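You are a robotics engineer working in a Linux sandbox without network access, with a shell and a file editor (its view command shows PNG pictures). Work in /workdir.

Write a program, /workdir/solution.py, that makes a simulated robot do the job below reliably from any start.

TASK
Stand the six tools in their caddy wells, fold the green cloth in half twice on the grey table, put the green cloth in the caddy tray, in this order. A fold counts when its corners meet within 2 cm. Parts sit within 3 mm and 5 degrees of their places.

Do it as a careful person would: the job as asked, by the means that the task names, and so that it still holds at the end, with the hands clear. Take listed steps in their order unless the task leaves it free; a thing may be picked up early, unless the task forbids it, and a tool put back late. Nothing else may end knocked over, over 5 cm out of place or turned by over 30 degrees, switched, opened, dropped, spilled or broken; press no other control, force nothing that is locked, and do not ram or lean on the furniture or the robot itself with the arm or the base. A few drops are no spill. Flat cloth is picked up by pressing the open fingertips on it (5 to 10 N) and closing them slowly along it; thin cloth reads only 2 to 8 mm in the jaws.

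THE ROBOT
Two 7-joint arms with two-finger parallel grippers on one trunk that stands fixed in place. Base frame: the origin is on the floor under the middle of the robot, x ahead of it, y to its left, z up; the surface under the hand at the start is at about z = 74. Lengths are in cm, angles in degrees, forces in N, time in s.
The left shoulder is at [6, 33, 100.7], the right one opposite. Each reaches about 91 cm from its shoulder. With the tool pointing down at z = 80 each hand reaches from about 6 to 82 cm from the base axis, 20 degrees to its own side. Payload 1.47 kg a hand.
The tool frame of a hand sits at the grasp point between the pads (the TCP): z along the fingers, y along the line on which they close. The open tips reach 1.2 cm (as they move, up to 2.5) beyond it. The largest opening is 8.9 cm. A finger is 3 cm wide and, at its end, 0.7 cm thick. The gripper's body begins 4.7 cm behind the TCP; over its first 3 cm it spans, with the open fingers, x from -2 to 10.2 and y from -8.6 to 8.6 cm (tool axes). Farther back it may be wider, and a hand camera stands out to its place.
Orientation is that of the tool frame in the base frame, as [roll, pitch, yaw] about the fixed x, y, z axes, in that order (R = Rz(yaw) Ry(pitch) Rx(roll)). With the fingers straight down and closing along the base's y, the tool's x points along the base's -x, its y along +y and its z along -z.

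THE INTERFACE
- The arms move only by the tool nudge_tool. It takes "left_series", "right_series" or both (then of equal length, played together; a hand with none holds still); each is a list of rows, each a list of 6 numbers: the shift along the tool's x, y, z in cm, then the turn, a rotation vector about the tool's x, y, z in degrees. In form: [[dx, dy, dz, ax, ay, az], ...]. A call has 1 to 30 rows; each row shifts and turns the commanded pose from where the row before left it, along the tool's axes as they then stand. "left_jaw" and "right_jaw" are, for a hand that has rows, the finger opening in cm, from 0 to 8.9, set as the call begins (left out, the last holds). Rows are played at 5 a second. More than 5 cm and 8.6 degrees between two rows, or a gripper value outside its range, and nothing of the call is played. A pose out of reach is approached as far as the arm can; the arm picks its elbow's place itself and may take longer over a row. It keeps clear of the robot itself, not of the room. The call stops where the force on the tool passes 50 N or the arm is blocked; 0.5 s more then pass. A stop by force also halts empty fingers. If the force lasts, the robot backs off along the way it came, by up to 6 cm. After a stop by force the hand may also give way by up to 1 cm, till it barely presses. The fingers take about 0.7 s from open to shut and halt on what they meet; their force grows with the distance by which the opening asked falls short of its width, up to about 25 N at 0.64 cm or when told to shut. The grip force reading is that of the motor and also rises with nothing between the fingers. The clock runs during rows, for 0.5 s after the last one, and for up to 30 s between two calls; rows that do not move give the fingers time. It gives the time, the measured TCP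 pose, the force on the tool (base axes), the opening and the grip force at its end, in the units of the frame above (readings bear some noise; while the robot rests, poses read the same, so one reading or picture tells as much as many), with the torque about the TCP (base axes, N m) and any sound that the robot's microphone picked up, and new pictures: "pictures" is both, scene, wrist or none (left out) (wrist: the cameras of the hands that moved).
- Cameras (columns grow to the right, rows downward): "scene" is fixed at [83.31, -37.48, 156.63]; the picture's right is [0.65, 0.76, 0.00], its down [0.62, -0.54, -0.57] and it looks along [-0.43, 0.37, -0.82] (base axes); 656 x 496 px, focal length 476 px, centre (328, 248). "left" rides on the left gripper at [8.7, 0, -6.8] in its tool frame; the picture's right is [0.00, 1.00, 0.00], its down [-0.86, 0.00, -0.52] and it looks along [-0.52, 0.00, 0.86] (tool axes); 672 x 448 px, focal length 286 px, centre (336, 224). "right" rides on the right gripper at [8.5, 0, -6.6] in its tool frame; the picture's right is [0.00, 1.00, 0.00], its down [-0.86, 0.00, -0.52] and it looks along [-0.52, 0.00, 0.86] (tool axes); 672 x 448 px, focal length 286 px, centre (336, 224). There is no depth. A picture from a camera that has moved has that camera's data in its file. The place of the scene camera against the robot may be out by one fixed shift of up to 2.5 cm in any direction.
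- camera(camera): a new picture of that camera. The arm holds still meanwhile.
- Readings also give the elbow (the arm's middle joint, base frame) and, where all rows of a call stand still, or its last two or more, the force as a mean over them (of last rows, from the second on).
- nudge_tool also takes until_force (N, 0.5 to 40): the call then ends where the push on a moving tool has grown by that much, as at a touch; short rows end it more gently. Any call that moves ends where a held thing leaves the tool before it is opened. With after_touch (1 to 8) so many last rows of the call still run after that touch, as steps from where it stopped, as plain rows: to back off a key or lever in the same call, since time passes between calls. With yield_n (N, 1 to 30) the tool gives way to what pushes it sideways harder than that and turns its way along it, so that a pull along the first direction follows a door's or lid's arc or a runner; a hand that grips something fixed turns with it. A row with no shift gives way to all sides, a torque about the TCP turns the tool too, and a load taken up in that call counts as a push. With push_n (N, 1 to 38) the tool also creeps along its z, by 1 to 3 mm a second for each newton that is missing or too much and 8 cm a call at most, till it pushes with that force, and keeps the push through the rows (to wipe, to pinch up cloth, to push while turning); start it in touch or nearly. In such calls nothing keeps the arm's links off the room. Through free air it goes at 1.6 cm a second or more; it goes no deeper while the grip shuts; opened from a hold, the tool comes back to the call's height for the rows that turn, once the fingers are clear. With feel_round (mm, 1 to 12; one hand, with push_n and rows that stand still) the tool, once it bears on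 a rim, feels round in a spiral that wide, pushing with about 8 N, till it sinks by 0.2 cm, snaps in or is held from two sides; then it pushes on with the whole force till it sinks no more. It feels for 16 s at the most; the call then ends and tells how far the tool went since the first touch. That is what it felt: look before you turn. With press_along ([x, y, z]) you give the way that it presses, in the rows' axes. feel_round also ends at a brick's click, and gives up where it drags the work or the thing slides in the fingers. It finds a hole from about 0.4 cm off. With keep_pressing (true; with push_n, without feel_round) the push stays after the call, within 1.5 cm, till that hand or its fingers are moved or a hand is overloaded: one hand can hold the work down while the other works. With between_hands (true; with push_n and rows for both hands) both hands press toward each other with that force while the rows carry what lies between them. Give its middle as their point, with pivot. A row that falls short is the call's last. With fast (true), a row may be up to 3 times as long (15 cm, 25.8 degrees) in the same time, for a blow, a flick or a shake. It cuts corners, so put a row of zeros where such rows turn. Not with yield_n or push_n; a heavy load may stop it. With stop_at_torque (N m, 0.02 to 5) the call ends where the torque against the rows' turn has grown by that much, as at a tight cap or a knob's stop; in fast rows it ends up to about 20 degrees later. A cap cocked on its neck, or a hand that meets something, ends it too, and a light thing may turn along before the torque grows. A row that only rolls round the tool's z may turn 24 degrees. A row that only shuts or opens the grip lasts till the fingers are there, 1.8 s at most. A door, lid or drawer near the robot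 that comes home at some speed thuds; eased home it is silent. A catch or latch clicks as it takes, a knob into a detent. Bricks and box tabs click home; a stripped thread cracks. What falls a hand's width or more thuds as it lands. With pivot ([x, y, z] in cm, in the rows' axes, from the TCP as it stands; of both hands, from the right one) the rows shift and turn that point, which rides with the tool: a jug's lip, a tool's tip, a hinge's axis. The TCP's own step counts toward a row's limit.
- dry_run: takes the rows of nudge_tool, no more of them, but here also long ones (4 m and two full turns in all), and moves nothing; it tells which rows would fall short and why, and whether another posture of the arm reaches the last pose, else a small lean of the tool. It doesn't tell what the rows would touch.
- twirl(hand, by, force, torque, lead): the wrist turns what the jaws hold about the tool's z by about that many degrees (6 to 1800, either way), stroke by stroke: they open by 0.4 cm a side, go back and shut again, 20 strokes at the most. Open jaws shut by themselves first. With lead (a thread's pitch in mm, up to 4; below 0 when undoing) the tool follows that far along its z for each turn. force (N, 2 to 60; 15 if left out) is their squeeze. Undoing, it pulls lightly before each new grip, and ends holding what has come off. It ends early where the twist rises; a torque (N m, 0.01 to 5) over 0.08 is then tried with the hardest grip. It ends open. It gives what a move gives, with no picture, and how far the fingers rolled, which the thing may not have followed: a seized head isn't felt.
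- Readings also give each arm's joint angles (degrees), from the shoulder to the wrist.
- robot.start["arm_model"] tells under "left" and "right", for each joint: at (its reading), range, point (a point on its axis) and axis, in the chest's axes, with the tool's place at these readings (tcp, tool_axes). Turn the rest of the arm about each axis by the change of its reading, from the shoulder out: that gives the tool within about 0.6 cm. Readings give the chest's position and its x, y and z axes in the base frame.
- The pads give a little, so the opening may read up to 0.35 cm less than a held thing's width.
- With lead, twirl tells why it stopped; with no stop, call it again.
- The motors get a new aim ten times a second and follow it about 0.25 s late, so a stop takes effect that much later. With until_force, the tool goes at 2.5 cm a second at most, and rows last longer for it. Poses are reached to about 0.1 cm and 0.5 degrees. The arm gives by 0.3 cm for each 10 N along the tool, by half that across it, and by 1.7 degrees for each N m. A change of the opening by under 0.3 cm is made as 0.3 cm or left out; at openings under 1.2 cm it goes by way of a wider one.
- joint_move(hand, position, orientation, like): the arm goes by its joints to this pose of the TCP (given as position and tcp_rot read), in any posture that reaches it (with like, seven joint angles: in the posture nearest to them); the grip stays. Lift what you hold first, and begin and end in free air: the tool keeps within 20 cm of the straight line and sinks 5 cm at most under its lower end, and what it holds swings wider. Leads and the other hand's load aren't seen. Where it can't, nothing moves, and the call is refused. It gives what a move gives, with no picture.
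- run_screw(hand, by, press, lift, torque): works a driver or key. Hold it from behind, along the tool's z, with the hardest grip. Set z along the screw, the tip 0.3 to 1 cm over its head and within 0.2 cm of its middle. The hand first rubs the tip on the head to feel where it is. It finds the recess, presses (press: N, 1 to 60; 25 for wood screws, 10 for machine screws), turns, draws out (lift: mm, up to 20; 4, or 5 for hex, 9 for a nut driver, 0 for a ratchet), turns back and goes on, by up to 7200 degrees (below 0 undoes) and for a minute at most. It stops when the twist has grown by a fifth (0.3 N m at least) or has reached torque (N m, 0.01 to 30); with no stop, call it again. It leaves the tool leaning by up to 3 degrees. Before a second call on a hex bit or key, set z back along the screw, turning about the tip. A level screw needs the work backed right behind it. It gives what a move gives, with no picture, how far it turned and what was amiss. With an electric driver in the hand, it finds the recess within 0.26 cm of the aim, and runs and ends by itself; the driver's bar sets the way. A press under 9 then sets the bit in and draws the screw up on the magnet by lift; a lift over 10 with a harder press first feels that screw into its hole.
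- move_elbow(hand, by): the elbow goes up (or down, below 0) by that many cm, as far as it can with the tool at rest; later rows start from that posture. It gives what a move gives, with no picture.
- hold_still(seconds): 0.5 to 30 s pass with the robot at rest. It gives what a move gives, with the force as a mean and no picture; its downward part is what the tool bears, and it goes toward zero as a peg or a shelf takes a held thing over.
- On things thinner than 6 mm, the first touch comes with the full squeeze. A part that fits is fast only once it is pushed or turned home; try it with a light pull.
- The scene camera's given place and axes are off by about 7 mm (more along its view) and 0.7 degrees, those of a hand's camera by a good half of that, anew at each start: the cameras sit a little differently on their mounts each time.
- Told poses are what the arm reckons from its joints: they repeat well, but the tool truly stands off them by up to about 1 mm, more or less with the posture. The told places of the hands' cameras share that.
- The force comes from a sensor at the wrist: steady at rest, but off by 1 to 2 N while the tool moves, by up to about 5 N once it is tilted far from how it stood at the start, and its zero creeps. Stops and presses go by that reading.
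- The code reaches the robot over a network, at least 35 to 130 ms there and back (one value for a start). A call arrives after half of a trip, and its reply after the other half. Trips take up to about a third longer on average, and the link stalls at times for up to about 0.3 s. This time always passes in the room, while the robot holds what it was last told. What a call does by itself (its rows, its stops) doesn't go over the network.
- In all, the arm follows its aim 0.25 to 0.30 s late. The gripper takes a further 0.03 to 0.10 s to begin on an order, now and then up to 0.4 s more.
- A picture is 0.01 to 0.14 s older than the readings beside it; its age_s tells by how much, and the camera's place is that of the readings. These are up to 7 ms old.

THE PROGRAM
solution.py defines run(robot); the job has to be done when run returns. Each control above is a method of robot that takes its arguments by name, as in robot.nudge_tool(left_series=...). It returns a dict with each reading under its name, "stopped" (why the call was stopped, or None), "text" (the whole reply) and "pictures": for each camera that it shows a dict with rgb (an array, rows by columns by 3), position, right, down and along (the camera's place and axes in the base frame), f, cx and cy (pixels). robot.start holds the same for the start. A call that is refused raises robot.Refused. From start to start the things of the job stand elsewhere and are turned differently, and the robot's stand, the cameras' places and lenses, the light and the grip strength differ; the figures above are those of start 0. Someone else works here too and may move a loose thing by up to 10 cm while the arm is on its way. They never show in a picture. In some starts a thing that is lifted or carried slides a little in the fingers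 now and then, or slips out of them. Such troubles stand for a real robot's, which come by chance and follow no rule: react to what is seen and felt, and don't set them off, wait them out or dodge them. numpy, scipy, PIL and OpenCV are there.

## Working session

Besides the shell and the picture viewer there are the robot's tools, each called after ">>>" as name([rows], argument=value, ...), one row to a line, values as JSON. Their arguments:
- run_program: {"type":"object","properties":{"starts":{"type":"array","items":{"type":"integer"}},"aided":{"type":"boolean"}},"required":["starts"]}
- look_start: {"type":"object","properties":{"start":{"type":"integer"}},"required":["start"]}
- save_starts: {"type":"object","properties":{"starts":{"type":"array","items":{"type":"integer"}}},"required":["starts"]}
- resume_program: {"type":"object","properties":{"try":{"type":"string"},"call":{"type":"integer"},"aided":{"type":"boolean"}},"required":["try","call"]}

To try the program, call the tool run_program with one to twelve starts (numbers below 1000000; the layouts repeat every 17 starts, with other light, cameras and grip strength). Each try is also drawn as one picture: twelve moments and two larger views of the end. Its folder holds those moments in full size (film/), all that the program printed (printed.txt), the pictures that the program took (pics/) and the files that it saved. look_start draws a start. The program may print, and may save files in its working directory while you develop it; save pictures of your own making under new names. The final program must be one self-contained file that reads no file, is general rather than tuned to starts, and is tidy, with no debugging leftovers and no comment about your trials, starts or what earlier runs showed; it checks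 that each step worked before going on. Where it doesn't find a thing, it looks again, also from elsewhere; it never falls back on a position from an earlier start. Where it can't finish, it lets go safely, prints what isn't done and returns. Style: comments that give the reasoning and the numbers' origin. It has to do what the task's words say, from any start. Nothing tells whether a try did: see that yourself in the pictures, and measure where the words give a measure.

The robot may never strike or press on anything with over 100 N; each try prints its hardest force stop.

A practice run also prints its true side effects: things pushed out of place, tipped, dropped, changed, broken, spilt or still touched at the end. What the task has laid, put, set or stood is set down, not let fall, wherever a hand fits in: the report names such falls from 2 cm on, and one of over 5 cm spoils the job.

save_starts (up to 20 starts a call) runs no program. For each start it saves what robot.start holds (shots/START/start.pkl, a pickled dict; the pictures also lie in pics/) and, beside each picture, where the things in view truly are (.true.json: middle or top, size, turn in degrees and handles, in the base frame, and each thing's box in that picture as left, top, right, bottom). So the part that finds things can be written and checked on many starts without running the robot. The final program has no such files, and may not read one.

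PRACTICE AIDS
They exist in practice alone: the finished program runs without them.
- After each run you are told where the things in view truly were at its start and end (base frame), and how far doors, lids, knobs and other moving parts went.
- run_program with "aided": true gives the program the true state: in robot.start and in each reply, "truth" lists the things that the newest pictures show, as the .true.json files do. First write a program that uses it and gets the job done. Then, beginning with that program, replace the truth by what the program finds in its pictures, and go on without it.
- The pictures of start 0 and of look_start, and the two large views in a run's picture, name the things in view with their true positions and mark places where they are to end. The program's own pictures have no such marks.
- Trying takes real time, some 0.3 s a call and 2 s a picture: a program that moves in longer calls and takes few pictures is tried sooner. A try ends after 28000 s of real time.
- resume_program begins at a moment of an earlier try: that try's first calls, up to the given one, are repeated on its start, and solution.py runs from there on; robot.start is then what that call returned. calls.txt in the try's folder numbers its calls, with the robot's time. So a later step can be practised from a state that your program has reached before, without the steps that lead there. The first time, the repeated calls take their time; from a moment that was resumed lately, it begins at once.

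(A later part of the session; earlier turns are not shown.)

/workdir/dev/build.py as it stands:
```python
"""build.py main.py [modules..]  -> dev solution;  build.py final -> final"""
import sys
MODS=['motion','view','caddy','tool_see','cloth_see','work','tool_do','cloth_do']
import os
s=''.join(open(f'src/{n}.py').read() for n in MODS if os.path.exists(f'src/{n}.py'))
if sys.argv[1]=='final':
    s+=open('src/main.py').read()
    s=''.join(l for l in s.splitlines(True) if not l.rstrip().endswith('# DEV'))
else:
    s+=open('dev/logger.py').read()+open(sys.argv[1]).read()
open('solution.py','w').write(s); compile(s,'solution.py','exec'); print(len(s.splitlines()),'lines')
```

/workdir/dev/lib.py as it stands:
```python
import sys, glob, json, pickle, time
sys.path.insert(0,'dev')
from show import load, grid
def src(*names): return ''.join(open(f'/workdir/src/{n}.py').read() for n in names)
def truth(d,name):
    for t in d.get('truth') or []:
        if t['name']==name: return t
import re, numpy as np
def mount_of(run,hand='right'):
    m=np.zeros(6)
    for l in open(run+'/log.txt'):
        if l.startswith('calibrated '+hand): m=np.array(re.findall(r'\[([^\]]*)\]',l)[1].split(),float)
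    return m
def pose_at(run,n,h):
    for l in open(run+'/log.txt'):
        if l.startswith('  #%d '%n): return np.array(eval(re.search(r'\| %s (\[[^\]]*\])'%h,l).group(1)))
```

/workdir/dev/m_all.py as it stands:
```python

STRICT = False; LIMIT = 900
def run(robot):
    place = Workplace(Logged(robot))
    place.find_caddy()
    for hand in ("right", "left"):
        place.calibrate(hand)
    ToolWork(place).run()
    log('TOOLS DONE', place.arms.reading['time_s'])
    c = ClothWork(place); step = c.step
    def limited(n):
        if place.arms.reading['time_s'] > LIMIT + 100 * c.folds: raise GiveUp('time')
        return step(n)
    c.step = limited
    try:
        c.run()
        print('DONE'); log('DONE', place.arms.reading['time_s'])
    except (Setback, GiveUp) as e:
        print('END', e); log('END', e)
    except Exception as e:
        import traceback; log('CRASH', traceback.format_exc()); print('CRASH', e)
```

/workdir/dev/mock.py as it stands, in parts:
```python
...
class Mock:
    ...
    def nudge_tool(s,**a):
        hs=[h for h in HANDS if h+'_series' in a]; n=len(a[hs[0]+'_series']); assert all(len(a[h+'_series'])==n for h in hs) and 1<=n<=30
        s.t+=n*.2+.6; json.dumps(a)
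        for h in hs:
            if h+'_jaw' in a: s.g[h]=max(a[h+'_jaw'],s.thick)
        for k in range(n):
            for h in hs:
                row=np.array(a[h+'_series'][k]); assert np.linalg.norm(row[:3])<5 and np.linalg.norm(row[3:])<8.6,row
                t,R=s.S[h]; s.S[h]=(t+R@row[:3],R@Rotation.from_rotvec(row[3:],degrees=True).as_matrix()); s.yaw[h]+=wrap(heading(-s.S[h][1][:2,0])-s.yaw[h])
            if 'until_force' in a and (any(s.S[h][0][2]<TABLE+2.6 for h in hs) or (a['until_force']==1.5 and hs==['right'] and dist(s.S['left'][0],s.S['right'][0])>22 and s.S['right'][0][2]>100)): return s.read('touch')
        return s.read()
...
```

```bash
cd /workdir; sed -i "s/if 'until_force' in a and (any/if 'until_force' in a and s.S['right'][1][2,2]<-.6 and (any/" dev/mock.py; V=1 python3 dev/mock.py 048_start0 | cut -c1-200; python3 dev/build.py dev/m_all.py
```

```text
work area 28.5 -11
== fold1 507 [16.16 31.87  0.49]  [42.81  4.16] 0
** sides 1 [32.33 15.92 31.66 15.86] [0.53 0.48 0.06 0.42] 
  at edge -24.74394296968989 90.5 [  50.42 -292.99]
  same right 1
048_start0 1 f1 > 1 13s; work area 28.5 -11
== fold1 499 [16.17 31.43  0.65]  [67.57 -3.46] 0
** sides 1 [31.89 16.14 31.43 15.83] [0.55 0.47 0.28 0.38] 
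  at edge 1.5898206050800177 1.4999999999999925 [ 23.3  -55.75]
  same right 1
048_start0 12 f1 > 2 20s; work area 28.5 -11
== fold2 259 [15.99 16.34  0.5 ]  [67.37  4.2 ] 0
** sides 2 [16.16 16.07 16.28 16.07] [0.29 0.72 0.37 0.18] 
  at edge -29.382635096654298 137.5 [ 270.99 -259.5 ]
  same right 1
048_start0 25 f2 > 2 15s; work area 28.5 -11
== fold2 260 [16.03 16.4   0.79]  [70.2  -9.73] 0
** sides 2 [16.2  16.   16.24 16.12] [0.36 0.83 0.38 0.16] 
  at edge 2.788204103048681 0.999999999999999 [ 23.3  -55.56]
  tray plan 7.199999999999999 0.9074802717881587 [ 24.98   3.06  97.11 -46.05   0.     0.  ] [ 42.13  19.59  76.8  -46.05   0.     0.  ] 43.949999999999996
  same right 1
048_start0 32 f2 > 2 42s; 
2022 lines
```

>>> run_program(starts=[102,103,104,105,106,107,109,111,114,115,116,118], aided=true)

```text
start 102: the program ran to its end; ended at 608 s after 236 calls; force stops 0; side effects: none; picture: runs/049_start102/film.png
truly, at the start (base frame, cm): putty pot middle [41.5, 10.2, 76.9], turned -91.0 degrees; lens fluid bottle middle [42.1, 17.2, 77.4], turned -91.0 degrees; air blower middle [32.6, 14.3, 79.8], turned -91.0 degrees; red lens brush middle [32.2, 20.8, 78.8], turned -91.0 degrees; screen spray middle [33.0, 7.6, 79.5], turned -91.0 degrees; swab tube middle [41.2, 22.5, 78.5], turned -91.0 degrees; green cloth middle [52.0, -23.1, 75.6], its own corners [[56.9, -13.6, 74.1], [49.6, -18.9, 74.1], [45.6, -36.6, 74.1], [61.5, -19.9, 74.1]], 27% lying open; grey table top [63.5, -37.2, 74.0], turned -90.0 degrees; caddy tray top [37.4, 14.8, 74.4], turned -91.0 degrees; cleaning caddy middle [42.4, 14.7, 75.2], turned -91.0 degrees; thumb nut middle [51.3, 44.2, 83.6], turned -90.0 degrees; scrap tray middle [53.5, 35.5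, 75.2], turned -90.0 degrees; battery cell middle [51.3, 47.1, 78.1], turned -90.0 degrees; contact lid middle [51.3, 50.5, 82.2], turned -90.0 degrees; cell frame middle [51.3, 50.5, 81.0], turned -90.0 degrees; scorched cell middle [51.3, 49.4, 78.1], turned -90.0 degrees
truly, at the end (base frame, cm): putty pot middle [54.4, 8.5, 76.9], turned -90.0 degrees; lens fluid bottle middle [49.6, 20.9, 77.4], turned -121.0 degrees; air blower middle [54.5, 14.9, 79.8], turned -91.0 degrees; red lens brush middle [49.5, 14.9, 78.8], turned -90.0 degrees; screen spray middle [54.6, 20.9, 79.5], turned -91.0 degrees; swab tube middle [49.4, 8.6, 78.5], turned -91.0 degrees; green cloth middle [39.0, 16.4, 74.9], its own corners [[47.0, 23.0, 75.6], [46.6, 23.5, 75.8], [45.6, 22.6, 76.1], [46.1, 22.7, 75.1]], 25% lying open; grey table top [63.5, -37.2, 74.0], turned -90.0 degrees; caddy tray top [37.4, 14.7, 74.4], turned -91.0 degrees; thumb nut middle [51.3, 44.2, 83.6], turned -90.0 degrees; contact lid middle [51.3, 50.5, 82.2], turned -90.0 degrees; thumb nut middle [51.3, 56.8, 83.6], turned -90.0 degrees; cell frame middle [51.3, 50.5, 81.0], turned -90.0 degrees; powerpack base middle [51.3, 50.5, 79.0], turned -90.0 degrees; cleaning caddy middle [42.4, 14.7, 75.2], turned -91.0 degrees; scrap tray middle [53.5, 35.5, 75.2], turned -90.0 degrees
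[]
DONE

start 103: the program ran to its end; ended at 525 s after 211 calls; force stops 0; side effects: none; picture: runs/049_start103/film.png
truly, at the start (base frame, cm): putty pot middle [45.2, 3.5, 76.9], turned 52.0 degrees; lens fluid bottle middle [40.5, -1.7, 77.4], turned 52.0 degrees; air blower middle [49.8, -5.2, 79.8], turned 52.0 degrees; red lens brush middle [46.2, -10.6, 78.8], turned 52.0 degrees; screen spray middle [53.5, 0.4, 79.5], turned 52.0 degrees; swab tube middle [38.0, -6.5, 78.5], turned 52.0 degrees; green cloth middle [36.2, -38.8, 76.1], its own corners [[42.7, -30.0, 74.1], [33.1, -36.1, 74.1], [27.5, -49.4, 74.1], [42.8, -38.8, 74.2]], 19% lying open; grey table top [58.5, -47.2, 74.0], turned -90.0 degrees; caddy tray top [45.7, -2.7, 74.4], turned 52.0 degrees; cleaning caddy middle [41.8, 0.4, 75.2], turned 52.0 degrees; thumb nut middle [46.3, 34.2, 83.6], turned -90.0 degrees; scrap tray middle [48.5, 25.5, 75.2], turned -90.0 degrees; battery cell middle [46.3, 37.1, 78.1], turned -90.0 degrees; contact lid middle [46.3, 40.5, 82.2], turned -90.0 degrees; cell frame middle [46.3, 40.5, 81.0], turned -90.0 degrees
truly, at the end (base frame, cm): putty pot middle [36.0, 12.6, 76.9], turned 52.0 degrees; lens fluid bottle middle [32.3, -0.2, 77.4], turned 7.0 degrees; air blower middle [32.0, 7.5, 79.8], turned 52.0 degrees; red lens brush middle [35.9, 4.5, 78.8], turned 52.0 degrees; screen spray middle [28.3, 2.9, 79.5], turned 52.0 degrees; swab tube middle [39.8, 9.6, 78.5], turned 51.0 degrees; green cloth middle [44.9, -0.2, 75.0], its own corners [[44.3, 8.0, 77.0], [43.7, 8.4, 76.1], [43.5, 10.5, 76.6], [43.0, 10.1, 76.6]], 27% lying open; caddy tray top [45.7, -2.7, 74.4], turned 52.0 degrees; thumb nut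 middle [46.3, 46.8, 83.6], turned -90.0 degrees; contact lid middle [46.3, 40.5, 82.2], turned -90.0 degrees; thumb nut middle [46.3, 34.2, 83.6], turned -90.0 degrees; cell frame middle [46.3, 40.5, 81.0], turned -90.0 degrees; cleaning caddy middle [41.8, 0.4, 75.2], turned 52.0 degrees; new cell middle [46.3, 55.5, 77.7], turned -90.0 degrees; powerpack base middle [46.3, 40.5, 79.0], turned -90.0 degrees; cell stand middle [46.3, 55.5, 75.1], turned -90.0 degrees
[]
DONE

start 104: the program ran to its end; ended at 579 s after 235 calls; force stops 0; side effects: none; picture: runs/049_start104/film.png
truly, at the start (base frame, cm): putty pot middle [38.2, 14.7, 76.9], turned 87.0 degrees; lens fluid bottle middle [37.2, 7.7, 77.4], turned 87.0 degrees; air blower middle [46.9, 10.1, 79.8], turned 87.0 degrees; red lens brush middle [47.0, 3.6, 78.8], turned 87.0 degrees; screen spray middle [46.8, 16.8, 79.5], turned 87.0 degrees; swab tube middle [37.9, 2.4, 78.5], turned 87.0 degrees; green cloth middle [44.5, -22.7, 75.7], its own corners [[51.0, -13.9, 74.2], [42.4, -20.2, 74.1], [34.7, -29.7, 74.1], [54.2, -20.1, 74.1]], 25% lying open; grey table top [58.5, -42.2, 74.0], turned -90.0 degrees; caddy tray top [42.1, 9.9, 74.4], turned 87.0 degrees; cleaning caddy middle [37.1, 10.2, 75.2], turned 87.0 degrees; thumb nut middle [46.3, 39.2, 83.6], turned -90.0 degrees; scrap tray middle [48.5, 30.5, 75.2], turned -90.0 degrees; contact lid middle [46.3, 45.5, 82.2], turned -90.0 degrees; cell frame middle [46.3, 45.5, 81.0], turned -90.0 degrees; powerpack base middle [46.3, 45.5, 79.0], turned -90.0 degrees
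truly, at the end (base frame, cm): putty pot middle [25.4, 17.0, 76.9], turned 87.0 degrees; lens fluid bottle middle [29.5, 4.2, 77.4], turned 41.0 degrees; air blower middle [25.0, 10.6, 79.8], turned 87.0 degrees; red lens brush middle [29.9, 10.2, 78.8], turned 86.0 degrees; screen spray middle [24.6, 4.5, 79.5], turned 86.0 degrees; swab tube middle [30.2, 16.7, 78.5], turned 86.0 degrees; green cloth middle [40.5, 10.5, 74.9], its own corners [[34.1, 17.6, 75.9], [33.2, 18.0, 76.1], [32.7, 17.9, 76.1], [34.5, 17.7, 76.0]], 27% lying open; grey table top [58.5, -42.2, 74.0], turned -90.0 degrees; caddy tray top [42.1, 9.9, 74.4], turned 86.0 degrees; thumb nut middle [46.3, 39.2, 83.6], turned -90.0 degrees; thumb nut middle [46.3, 51.8, 83.6], turned -90.0 degrees; contact lid middle [46.3, 45.5, 82.2], turned -90.0 degrees; cell frame middle [46.3, 45.5, 81.0], turned -90.0 degrees; powerpack base middle [46.3, 45.5, 79.0], turned -90.0 degrees; cleaning caddy middle [37.1, 10.2, 75.2], turned 86.0 degrees; cell stand middle [46.3, 60.5, 75.1], turned -90.0 degrees
[]
DONE

start 105: the program ran to its end; ended at 639 s after 263 calls; force stops 0; side effects: none; picture: runs/049_start105/film.png
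truly, at the start (base frame, cm): putty pot middle [44.9, 8.7, 76.9], turned 94.0 degrees; lens fluid bottle middle [44.9, 1.7, 77.4], turned 94.0 degrees; air blower middle [54.1, 5.4, 79.8], turned 94.0 degrees; red lens brush middle [55.1, -1.0, 78.8], turned 94.0 degrees; screen spray middle [53.1, 12.1, 79.5], turned 94.0 degrees; swab tube middle [46.3, -3.5, 78.5], turned 94.0 degrees; green cloth middle [39.2, -26.8, 75.6], its own corners [[46.1, -18.1, 74.1], [37.2, -22.1, 74.1], [29.3, -36.1, 74.1], [47.8, -25.8, 74.2]], 25% lying open; grey table top [58.5, -42.2, 74.0], turned -90.0 degrees; caddy tray top [49.4, 4.6, 74.4], turned 94.0 degrees; thumb nut middle [46.3, 39.2, 83.6], turned -90.0 degrees; cleaning caddy middle [44.4, 4.2, 75.2], turned 94.0 degrees; scrap tray middle [48.5, 30.5, 75.2], turned -90.0 degrees; contact lid middle [46.3, 45.5, 82.2], turned -90.0 degrees; battery cell middle [46.3, 42.1, 78.1], turned -90.0 degrees; cell frame middle [46.3, 45.5, 81.0], turned -90.0 degrees; scorched cell middle [46.3, 44.4, 78.1], turned -90.0 degrees
truly, at the end (base frame, cm): putty pot middle [31.7, 9.3, 76.9], turned 94.0 degrees; lens fluid bottle middle [37.7, -2.8, 77.4], turned 140.0 degrees; air blower middle [32.3, 2.9, 79.8], turned 94.0 degrees; red lens brush middle [37.3, 3.3, 78.8], turned 94.0 degrees; screen spray middle [32.7, -3.0, 79.5], turned 94.0 degrees; swab tube middle [36.9, 9.6, 78.5], turned 94.0 degrees; green cloth middle [47.5, 5.8, 75.0], its own corners [[40.9, 12.2, 75.9], [40.2, 12.9, 75.3], [39.4, 13.2, 75.1], [39.7, 13.2, 74.5]], 25% lying open; grey table top [58.5, -42.2, 74.0], turned -90.0 degrees; caddy tray top [49.4, 4.6, 74.4], turned 94.0 degrees; thumb nut middle [46.3, 39.2, 83.6], turned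 -90.0 degrees; thumb nut middle [46.3, 51.8, 83.6], turned -90.0 degrees; contact lid middle [46.3, 45.5, 82.2], turned -90.0 degrees; cell frame middle [46.3, 45.5, 81.0], turned -90.0 degrees; scorched cell middle [46.3, 44.4, 78.1], turned -90.0 degrees; battery cell middle [46.3, 46.6, 78.1], turned -90.0 degrees; battery cell middle [46.3, 42.1, 78.1], turned -90.0 degrees
[]
DONE

start 106: the program ran to its end; ended at 910 s after 364 calls; force stops 0; side effects: cc cloth is still touched; picture: runs/049_start106/film.png
truly, at the start (base frame, cm): putty pot middle [38.0, -3.3, 76.9], turned -171.0 degrees; lens fluid bottle middle [45.0, -2.7, 77.4], turned -171.0 degrees; air blower middle [40.5, 6.2, 79.8], turned -171.0 degrees; red lens brush middle [46.9, 7.7, 78.8], turned -171.0 degrees; screen spray middle [34.0, 4.7, 79.5], turned -171.0 degrees; swab tube middle [50.1, -0.9, 78.5], turned -171.0 degrees; green cloth middle [44.2, -34.0, 75.8], its own corners [[51.1, -27.5, 74.1], [42.3, -30.9, 74.1], [36.5, -44.6, 74.1], [52.9, -31.3, 74.1]], 21% lying open; grey table top [63.5, -52.2, 74.0], turned -90.0 degrees; caddy tray top [41.8, 1.6, 74.4], turned -171.0 degrees; cleaning caddy middle [42.6, -3.4, 75.2], turned -171.0 degrees; thumb nut middle [51.3, 29.2, 83.6], turned -90.0 degrees; scrap tray middle [53.5, 20.5, 75.2], turned -90.0 degrees; contact lid middle [51.3, 35.5, 82.2], turned -90.0 degrees; battery cell middle [51.3, 32.1, 78.1], turned -90.0 degrees; cell frame middle [51.3, 35.5, 81.0], turned -90.0 degrees
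truly, at the end (base frame, cm): putty pot middle [38.5, -16.4, 76.9], turned -171.0 degrees; lens fluid bottle middle [50.1, -9.5, 77.4], turned -133.0 degrees; air blower middle [45.0, -15.3, 79.8], turned -171.0 degrees; red lens brush middle [44.1, -10.4, 78.8], turned -170.0 degrees; screen spray middle [50.8, -14.3, 79.5], turned -170.0 degrees; swab tube middle [37.9, -11.4, 78.5], turned -170.0 degrees; green cloth middle [45.7, -37.3, 75.3], its own corners [[41.7, -23.5, 74.3], [48.8, -49.0, 75.1], [47.3, -47.6, 74.9], [38.0, -33.5, 79.0]], 25% lying open; grey table top [63.5, -52.2, 74.0], turned -90.0 degrees; caddy tray top [41.8, 1.6, 74.4], turned -171.0 degrees; cleaning caddy middle [42.6, -3.4, 75.2], turned -171.0 degrees; scrap tray middle [53.5, 20.5, 75.2], turned -90.0 degrees
[]
END time

start 107: the program ran to its end; ended at 525 s after 208 calls; force stops 0; side effects: none; picture: runs/049_start107/film.png
truly, at the start (base frame, cm): putty pot middle [39.1, -3.0, 76.9], turned -87.0 degrees; lens fluid bottle middle [39.3, 4.0, 77.4], turned -87.0 degrees; air blower middle [29.9, 0.6, 79.8], turned -87.0 degrees; red lens brush middle [29.1, 7.0, 78.8], turned -87.0 degrees; screen spray middle [30.7, -6.1, 79.5], turned -87.0 degrees; swab tube middle [38.1, 9.2, 78.5], turned -87.0 degrees; green cloth middle [39.4, -24.9, 76.0], its own corners [[46.9, -17.4, 74.6], [37.9, -21.9, 74.1], [34.9, -37.3, 74.1], [45.3, -22.1, 74.1]], 23% lying open; grey table top [58.5, -42.2, 74.0], turned -90.0 degrees; caddy tray top [34.7, 1.3, 74.4], turned -87.0 degrees; cleaning caddy middle [39.7, 1.5, 75.2], turned -87.0 degrees; scrap tray middle [48.5, 30.5, 75.2], turned -90.0 degrees; thumb nut middle [46.3, 39.2, 83.6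], turned -90.0 degrees; orange t-shirt middle [83.7, -42.9, 78.4], its own corners (two of the hem, then the upper outer ends) [[74.3, -43.7, 74.3], [84.7, -41.1, 74.2], [75.6, -55.8, 75.2], [76.8, -37.0, 74.1]], the middle of its top edge [94.7, -46.1, 74.5], 12% lying open; contact lid middle [46.3, 45.5, 82.2], turned -90.0 degrees
truly, at the end (base frame, cm): putty pot middle [52.3, -4.0, 76.9], turned -88.0 degrees; lens fluid bottle middle [46.7, 8.2, 77.4], turned -133.0 degrees; air blower middle [51.9, 2.5, 79.8], turned -87.0 degrees; red lens brush middle [46.9, 2.2, 78.8], turned -87.0 degrees; screen spray middle [51.7, 8.4, 79.5], turned -87.0 degrees; swab tube middle [47.2, -4.3, 78.5], turned -88.0 degrees; green cloth middle [36.7, 3.1, 74.9], its own corners [[44.2, 10.6, 75.7], [43.5, 10.0, 75.5], [43.4, 10.0, 75.7], [44.3, 10.5, 75.5]], 26% lying open; grey table top [58.5, -42.2, 74.0], turned -90.0 degrees; caddy tray top [34.7, 1.3, 74.4], turned -88.0 degrees; thumb nut middle [46.3, 39.2, 83.6], turned -90.0 degrees; thumb nut middle [46.3, 51.8, 83.6], turned -90.0 degrees; contact lid middle [46.3, 45.5, 82.2], turned -90.0 degrees; cell frame middle [46.3, 45.5, 81.0], turned -90.0 degrees; battery cell middle [46.3, 42.1, 78.1], turned -90.0 degrees; powerpack base middle [46.3, 45.5, 79.0], turned -90.0 degrees; cell stand middle [46.3, 60.5, 75.1], turned -90.0 degrees
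[]
DONE

start 109: the program ran to its end; ended at 560 s after 219 calls; force stops 0; side effects: none; picture: runs/049_start109/film.png
truly, at the start (base frame, cm): putty pot middle [45.5, 17.9, 76.9], turned 88.0 degrees; lens fluid bottle middle [44.7, 10.9, 77.4], turned 88.0 degrees; air blower middle [54.3, 13.5, 79.8], turned 88.0 degrees; red lens brush middle [54.6, 7.0, 78.8], turned 88.0 degrees; screen spray middle [54.1, 20.2, 79.5], turned 88.0 degrees; swab tube middle [45.5, 5.5, 78.5], turned 88.0 degrees; green cloth middle [40.6, -21.8, 76.0], its own corners [[46.8, -15.1, 74.5], [37.4, -18.1, 74.1], [34.9, -33.4, 74.1], [48.5, -22.4, 74.1]], 22% lying open; grey table top [58.5, -32.2, 74.0], turned -90.0 degrees; caddy tray top [49.5, 13.2, 74.4], turned 88.0 degrees; cleaning caddy middle [44.5, 13.4, 75.2], turned 88.0 degrees; scrap tray middle [48.5, 40.5, 75.2], turned -90.0 degrees; thumb nut middle [46.3, 49.2, 83.6], turned -90.0 degrees; battery cell middle [46.3, 52.1, 78.1], turned -90.0 degrees; contact lid middle [46.3, 55.5, 82.2], turned -90.0 degrees
truly, at the end (base frame, cm): putty pot middle [32.5, 19.9, 76.9], turned 88.0 degrees; lens fluid bottle middle [37.2, 7.3, 77.4], turned 43.0 degrees; air blower middle [32.4, 13.4, 79.8], turned 88.0 degrees; red lens brush middle [37.3, 13.3, 78.8], turned 87.0 degrees; screen spray middle [32.1, 7.4, 79.5], turned 88.0 degrees; swab tube middle [37.6, 19.7, 78.5], turned 88.0 degrees; green cloth middle [48.1, 14.5, 74.8], its own corners [[40.0, 22.7, 74.5], [40.5, 22.3, 74.7], [41.7, 21.8, 75.1], [42.2, 21.3, 75.6]], 27% lying open; grey table top [58.5, -32.2, 74.0], turned -90.0 degrees; caddy tray top [49.5, 13.2, 74.4], turned 88.0 degrees; thumb nut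 middle [46.3, 49.2, 83.6], turned -90.0 degrees; contact lid middle [46.3, 55.5, 82.2], turned -90.0 degrees; cell frame middle [46.3, 55.5, 81.0], turned -90.0 degrees; thumb nut middle [46.3, 61.8, 83.6], turned -90.0 degrees; battery cell middle [46.3, 52.1, 78.1], turned -90.0 degrees; powerpack base middle [46.3, 55.5, 79.0], turned -90.0 degrees; scrap tray middle [48.5, 40.5, 75.2], turned -90.0 degrees
[]
DONE

start 111: the program ran to its end; ended at 788 s after 311 calls; force stops 0; side effects: none; picture: runs/049_start111/film.png
truly, at the start (base frame, cm): putty pot middle [38.2, 2.9, 76.9], turned 152.0 degrees; lens fluid bottle middle [44.2, -0.8, 77.4], turned 152.0 degrees; air blower middle [46.0, 9.0, 79.8], turned 152.0 degrees; red lens brush middle [52.0, 6.5, 78.8], turned 152.0 degrees; screen spray middle [39.8, 11.7, 79.5], turned 152.0 degrees; swab tube middle [49.4, -2.3, 78.5], turned 152.0 degrees; green cloth middle [42.0, -30.6, 75.6], its own corners [[47.5, -22.4, 74.1], [38.0, -27.1, 74.1], [32.3, -38.1, 74.1], [48.2, -32.2, 74.5]], 23% lying open; grey table top [58.5, -47.2, 74.0], turned -90.0 degrees; caddy tray top [44.2, 4.6, 74.4], turned 152.0 degrees; thumb nut middle [46.3, 34.2, 83.6], turned -90.0 degrees; cleaning caddy middle [41.9, 0.1, 75.2], turned 152.0 degrees; scrap tray middle [48.5, 25.5, 75.2], turned -90.0 degrees; battery cell middle [46.3, 37.1, 78.1], turned -90.0 degrees; contact lid middle [46.3, 40.5, 82.2], turned -90.0 degrees; cell frame middle [46.3, 40.5, 81.0], turned -90.0 degrees; scorched cell middle [46.3, 39.4, 78.1], turned -90.0 degrees
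truly, at the end (base frame, cm): putty pot middle [30.9, -8.0, 76.9], turned 152.0 degrees; lens fluid bottle middle [44.3, -9.1, 77.4], turned -170.0 degrees; air blower middle [36.6, -10.8, 79.8], turned 130.0 degrees; red lens brush middle [38.9, -6.3, 78.8], turned 153.0 degrees; screen spray middle [41.9, -13.6, 79.5], turned 152.0 degrees; swab tube middle [33.2, -3.5, 78.5], turned 157.0 degrees; green cloth middle [44.3, 3.4, 74.9], its own corners [[47.7, -6.8, 75.9], [47.0, -6.9, 74.5], [48.1, -6.3, 74.7], [45.7, -4.7, 75.0]], 26% lying open; caddy tray top [44.2, 4.6, 74.4], turned 153.0 degrees; cleaning caddy middle [41.9, 0.2, 75.2], turned 153.0 degrees; thumb nut middle [46.3, 46.8, 83.6], turned -90.0 degrees; contact lid middle [46.3, 40.5, 82.2], turned -90.0 degrees; thumb nut middle [46.3, 34.2, 83.6], turned -90.0 degrees; cell frame middle [46.3, 40.5, 81.0], turned -90.0 degrees; battery cell middle [46.3, 43.9, 78.1], turned -90.0 degrees; battery cell middle [46.3, 41.6, 78.1], turned -90.0 degrees; scorched cell middle [46.3, 39.4, 78.1], turned -90.0 degrees
[]
DONE

start 114: the program ran to its end; ended at 495 s after 202 calls; force stops 0; side effects: none; picture: runs/049_start114/film.png
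truly, at the start (base frame, cm): putty pot middle [45.7, 4.8, 76.9], turned 11.0 degrees; lens fluid bottle middle [38.8, 3.9, 77.4], turned 11.0 degrees; air blower middle [43.6, -4.8, 79.8], turned 11.0 degrees; red lens brush middle [37.3, -6.6, 78.8], turned 11.0 degrees; screen spray middle [50.0, -3.0, 79.5], turned 11.0 degrees; swab tube middle [33.8, 1.9, 78.5], turned 11.0 degrees; green cloth middle [50.1, -30.1, 75.6], its own corners [[53.5, -19.9, 74.1], [48.6, -26.8, 74.1], [41.5, -42.5, 74.1], [57.3, -30.8, 74.1]], 21% lying open; grey table top [63.5, -42.2, 74.0], turned -90.0 degrees; caddy tray top [42.1, -0.2, 74.4], turned 11.0 degrees; cleaning caddy middle [41.1, 4.7, 75.2], turned 11.0 degrees; scrap tray middle [53.5, 30.5, 75.2], turned -90.0 degrees; thumb nut middle [51.3, 39.2, 83.6], turned -90.0 degrees; battery cell middle [51.3, 42.1, 78.1], turned -90.0 degrees; contact lid middle [51.3, 45.5, 82.2], turned -90.0 degrees; cell frame middle [51.3, 45.5, 81.0], turned -90.0 degrees; scorched cell middle [51.3, 44.4, 78.1], turned -90.0 degrees
truly, at the end (base frame, cm): putty pot middle [44.6, 17.8, 76.9], turned 11.0 degrees; lens fluid bottle middle [33.5, 10.5, 77.4], turned -33.0 degrees; air blower middle [38.3, 16.5, 79.8], turned 11.0 degrees; red lens brush middle [39.4, 11.6, 78.8], turned 11.0 degrees; screen spray middle [32.5, 15.3, 79.5], turned 11.0 degrees; swab tube middle [45.6, 12.9, 78.5], turned 11.0 degrees; green cloth middle [42.6, 1.1, 74.8], its own corners [[48.5, 9.6, 75.1], [47.9, 10.4, 75.1], [48.6, 10.2, 74.5], [47.4, 9.0, 75.4]], 26% lying open; grey table top [63.5, -42.2, 74.0], turned -90.0 degrees; caddy tray top [42.1, -0.2, 74.4], turned 11.0 degrees; thumb nut middle [51.3, 39.2, 83.6],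 turned -90.0 degrees; thumb nut middle [51.3, 51.8, 83.6], turned -90.0 degrees; contact lid middle [51.3, 45.5, 82.2], turned -90.0 degrees; cell frame middle [51.3, 45.5, 81.0], turned -90.0 degrees; powerpack base middle [51.3, 45.5, 79.0], turned -90.0 degrees; cleaning caddy middle [41.1, 4.7, 75.2], turned 11.0 degrees; new cell middle [51.3, 60.5, 77.7], turned -90.0 degrees
[]
DONE

start 115: the program ran to its end; ended at 781 s after 312 calls; force stops 0; side effects: none; picture: runs/049_start115/film.png
truly, at the start (base frame, cm): putty pot middle [37.7, 6.9, 76.9], turned 159.0 degrees; lens fluid bottle middle [44.1, 3.9, 77.4], turned 159.0 degrees; air blower middle [44.8, 13.8, 79.8], turned 159.0 degrees; red lens brush middle [51.0, 11.9, 78.8], turned 159.0 degrees; screen spray middle [38.3, 15.8, 79.5], turned 159.0 degrees; swab tube middle [49.4, 2.9, 78.5], turned 159.0 degrees; green cloth middle [34.6, -22.5, 75.9], its own corners [[43.0, -15.4, 74.5], [32.5, -19.7, 74.1], [26.1, -32.0, 74.1], [43.0, -21.2, 74.1]], 23% lying open; grey table top [58.5, -42.2, 74.0], turned -90.0 degrees; caddy tray top [43.5, 9.2, 74.4], turned 159.0 degrees; thumb nut middle [46.3, 39.2, 83.6], turned -90.0 degrees; scrap tray middle [48.5, 30.5, 75.2], turned -90.0 degrees; cleaning caddy middle [41.6, 4.5, 75.2], turned 159.0 degrees; contact lid middle [46.3, 45.5, 82.2], turned -90.0 degrees; cell frame middle [46.3, 45.5, 81.0], turned -90.0 degrees; scorched cell middle [46.3, 44.4, 78.1], turned -90.0 degrees; orange t-shirt middle [83.7, -42.9, 78.4], its own corners (two of the hem, then the upper outer ends) [[74.3, -43.7, 74.3], [84.7, -41.1, 74.2], [75.6, -55.8, 75.2], [76.8, -37.0, 74.1]], the middle of its top edge [94.7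, -46.1, 74.5], 12% lying open
truly, at the end (base frame, cm): putty pot middle [31.6, -4.7, 76.9], turned 159.0 degrees; lens fluid bottle middle [45.0, -4.5, 77.4], turned -162.0 degrees; air blower middle [37.5, -6.9, 79.8], turned 136.0 degrees; red lens brush middle [39.4, -2.3, 78.8], turned 159.0 degrees; screen spray middle [43.2, -9.2, 79.5], turned 158.0 degrees; swab tube middle [33.4, 0.1, 78.5], turned 158.0 degrees; green cloth middle [43.6, 7.9, 74.9], its own corners [[48.6, -1.9, 74.6], [46.8, -1.2, 75.6], [48.2, -1.8, 75.4], [46.4, 0.3, 74.6]], 26% lying open; grey table top [58.5, -42.2, 74.0], turned -90.0 degrees; caddy tray top [43.5, 9.2, 74.4], turned 158.0 degrees; thumb nut middle [46.3, 39.2, 83.6], turned -90.0 degrees; contact lid middle [46.3, 45.5, 82.2], turned -90.0 degrees; cell frame middle [46.3, 45.5, 81.0], turned -90.0 degrees; cleaning caddy middle [41.7, 4.5, 75.2], turned 158.0 degrees; powerpack base middle [46.3, 45.5, 79.0], turned -90.0 degrees; scrap tray middle [48.5, 30.5, 75.2], turned -90.0 degrees
truly, parts that move: brown mailer right front ear turns from 90 (shut) to 0 (open) degrees: -0 at the start, -0 to -0 on the way, -0 at the end
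[]
DONE

start 116: the program ran to its end; ended at 544 s after 213 calls; force stops 0; side effects: none; picture: runs/049_start116/film.png
truly, at the start (base frame, cm): putty pot middle [39.5, 12.1, 76.9], turned -164.0 degrees; lens fluid bottle middle [46.3, 13.6, 77.4], turned -164.0 degrees; air blower middle [40.8, 21.8, 79.8], turned -164.0 degrees; red lens brush middle [46.9, 24.1, 78.8], turned -164.0 degrees; screen spray middle [34.5, 19.5, 79.5], turned -164.0 degrees; swab tube middle [51.1, 16.0, 78.5], turned -164.0 degrees; green cloth middle [43.7, -20.5, 75.6], its own corners [[49.2, -10.2, 74.1], [41.9, -16.2, 74.1], [32.9, -29.9, 74.1], [48.7, -23.2, 74.4]], 26% lying open; grey table top [63.5, -37.2, 74.0], turned -90.0 degrees; caddy tray top [42.6, 17.4, 74.4], turned -164.0 degrees; cleaning caddy middle [44.0, 12.6, 75.2], turned -164.0 degrees; thumb nut middle [51.3, 44.2, 83.6], turned -90.0 degrees; scrap tray middle [53.5, 35.5, 75.2], turned -90.0 degrees; contact lid middle [51.3, 50.5, 82.2], turned -90.0 degrees; battery cell middle [51.3, 47.1, 78.1], turned -90.0 degrees; cell frame middle [51.3, 50.5, 81.0], turned -90.0 degrees; scorched cell middle [51.3, 49.4, 78.1], turned -90.0 degrees
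truly, at the end (base frame, cm): putty pot middle [41.7, -0.8, 76.9], turned -163.0 degrees; lens fluid bottle middle [52.2, 7.5, 77.4], turned -126.0 degrees; air blower middle [47.9, 0.9, 79.8], turned -163.0 degrees; red lens brush middle [46.5, 5.8, 78.8], turned -164.0 degrees; screen spray middle [53.7, 2.7, 79.5], turned -161.0 degrees; swab tube middle [40.3, 4.0, 78.5], turned -164.0 degrees; green cloth middle [44.0, 16.8, 74.8], its own corners [[52.4, 10.9, 74.7], [53.3, 11.5, 74.7], [53.0, 11.9, 76.0], [52.7, 11.1, 74.5]], 26% lying open; grey table top [63.5, -37.2, 74.0], turned -90.0 degrees; caddy tray top [42.6, 17.4, 74.4], turned -164.0 degrees; thumb nut middle [51.3, 44.2, 83.6], turned -90.0 degrees; contact lid middle [51.3, 50.5, 82.2], turned -90.0 degrees; cell frame middle [51.3, 50.5, 81.0], turned -90.0 degrees; cleaning caddy middle [44.0, 12.6, 75.2], turned -164.0 degrees; powerpack base middle [51.3, 50.5, 79.0], turned -90.0 degrees; scrap tray middle [53.5, 35.5, 75.2], turned -90.0 degrees
[]
DONE

start 118: the program ran to its end; ended at 804 s after 330 calls; force stops 0; side effects: none; picture: runs/049_start118/film.png
truly, at the start (base frame, cm): putty pot middle [42.4, 9.6, 76.9], turned -129.0 degrees; lens fluid bottle middle [47.1, 14.7, 77.4], turned -129.0 degrees; air blower middle [37.8, 18.3, 79.8], turned -129.0 degrees; red lens brush middle [41.5, 23.7, 78.8], turned -129.0 degrees; screen spray middle [34.0, 12.8, 79.5], turned -129.0 degrees; swab tube middle [49.6, 19.5, 78.5], turned -129.0 degrees; green cloth middle [47.5, -25.3, 75.9], its own corners [[53.0, -15.9, 74.1], [44.0, -21.2, 74.1], [37.8, -35.0, 74.1], [50.9, -25.6, 74.1]], 20% lying open; grey table top [63.5, -37.2, 74.0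], turned -90.0 degrees; caddy tray top [41.9, 15.7, 74.4], turned -129.0 degrees; cleaning caddy middle [45.8, 12.6, 75.2], turned -129.0 degrees; thumb nut middle [51.3, 44.2, 83.6], turned -90.0 degrees; scrap tray middle [53.5, 35.5, 75.2], turned -90.0 degrees; contact lid middle [51.3, 50.5, 82.2], turned -90.0 degrees; battery cell middle [51.3, 47.1, 78.1], turned -90.0 degrees; cell frame middle [51.3, 50.5, 81.0], turned -90.0 degrees; scorched cell middle [51.3, 49.4, 78.1], turned -90.0 degrees
truly, at the end (base frame, cm): putty pot middle [51.6, 0.2, 76.9], turned -129.0 degrees; lens fluid bottle middle [55.4, 13.0, 77.4], turned -104.0 degrees; air blower middle [55.7, 5.3, 79.8], turned -128.0 degrees; red lens brush middle [51.8, 8.5, 78.8], turned -129.0 degrees; screen spray middle [59.4, 10.0, 79.5], turned -128.0 degrees; swab tube middle [47.7, 3.4, 78.5], turned -130.0 degrees; green cloth middle [43.6, 16.2, 74.9], its own corners [[54.7, 16.9, 75.2], [53.3, 16.2, 75.7], [53.7, 16.7, 75.7], [51.6, 18.2, 74.6]], 26% lying open; grey table top [63.5, -37.2, 74.0], turned -90.0 degrees; caddy tray top [41.9, 15.7, 74.4], turned -129.0 degrees; thumb nut middle [51.3, 44.2, 83.6], turned -90.0 degrees; contact lid middle [51.3, 50.5, 82.2], turned -90.0 degrees; thumb nut middle [51.3, 56.8, 83.6], turned -90.0 degrees; cell frame middle [51.3, 50.5, 81.0], turned -90.0 degrees; powerpack base middle [51.3, 50.5, 79.0], turned -90.0 degrees; cleaning caddy middle [45.8, 12.6, 75.2], turned -129.0 degrees; scrap tray middle [53.5, 35.5, 75.2], turned -90.0 degrees
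[]
DONE
```

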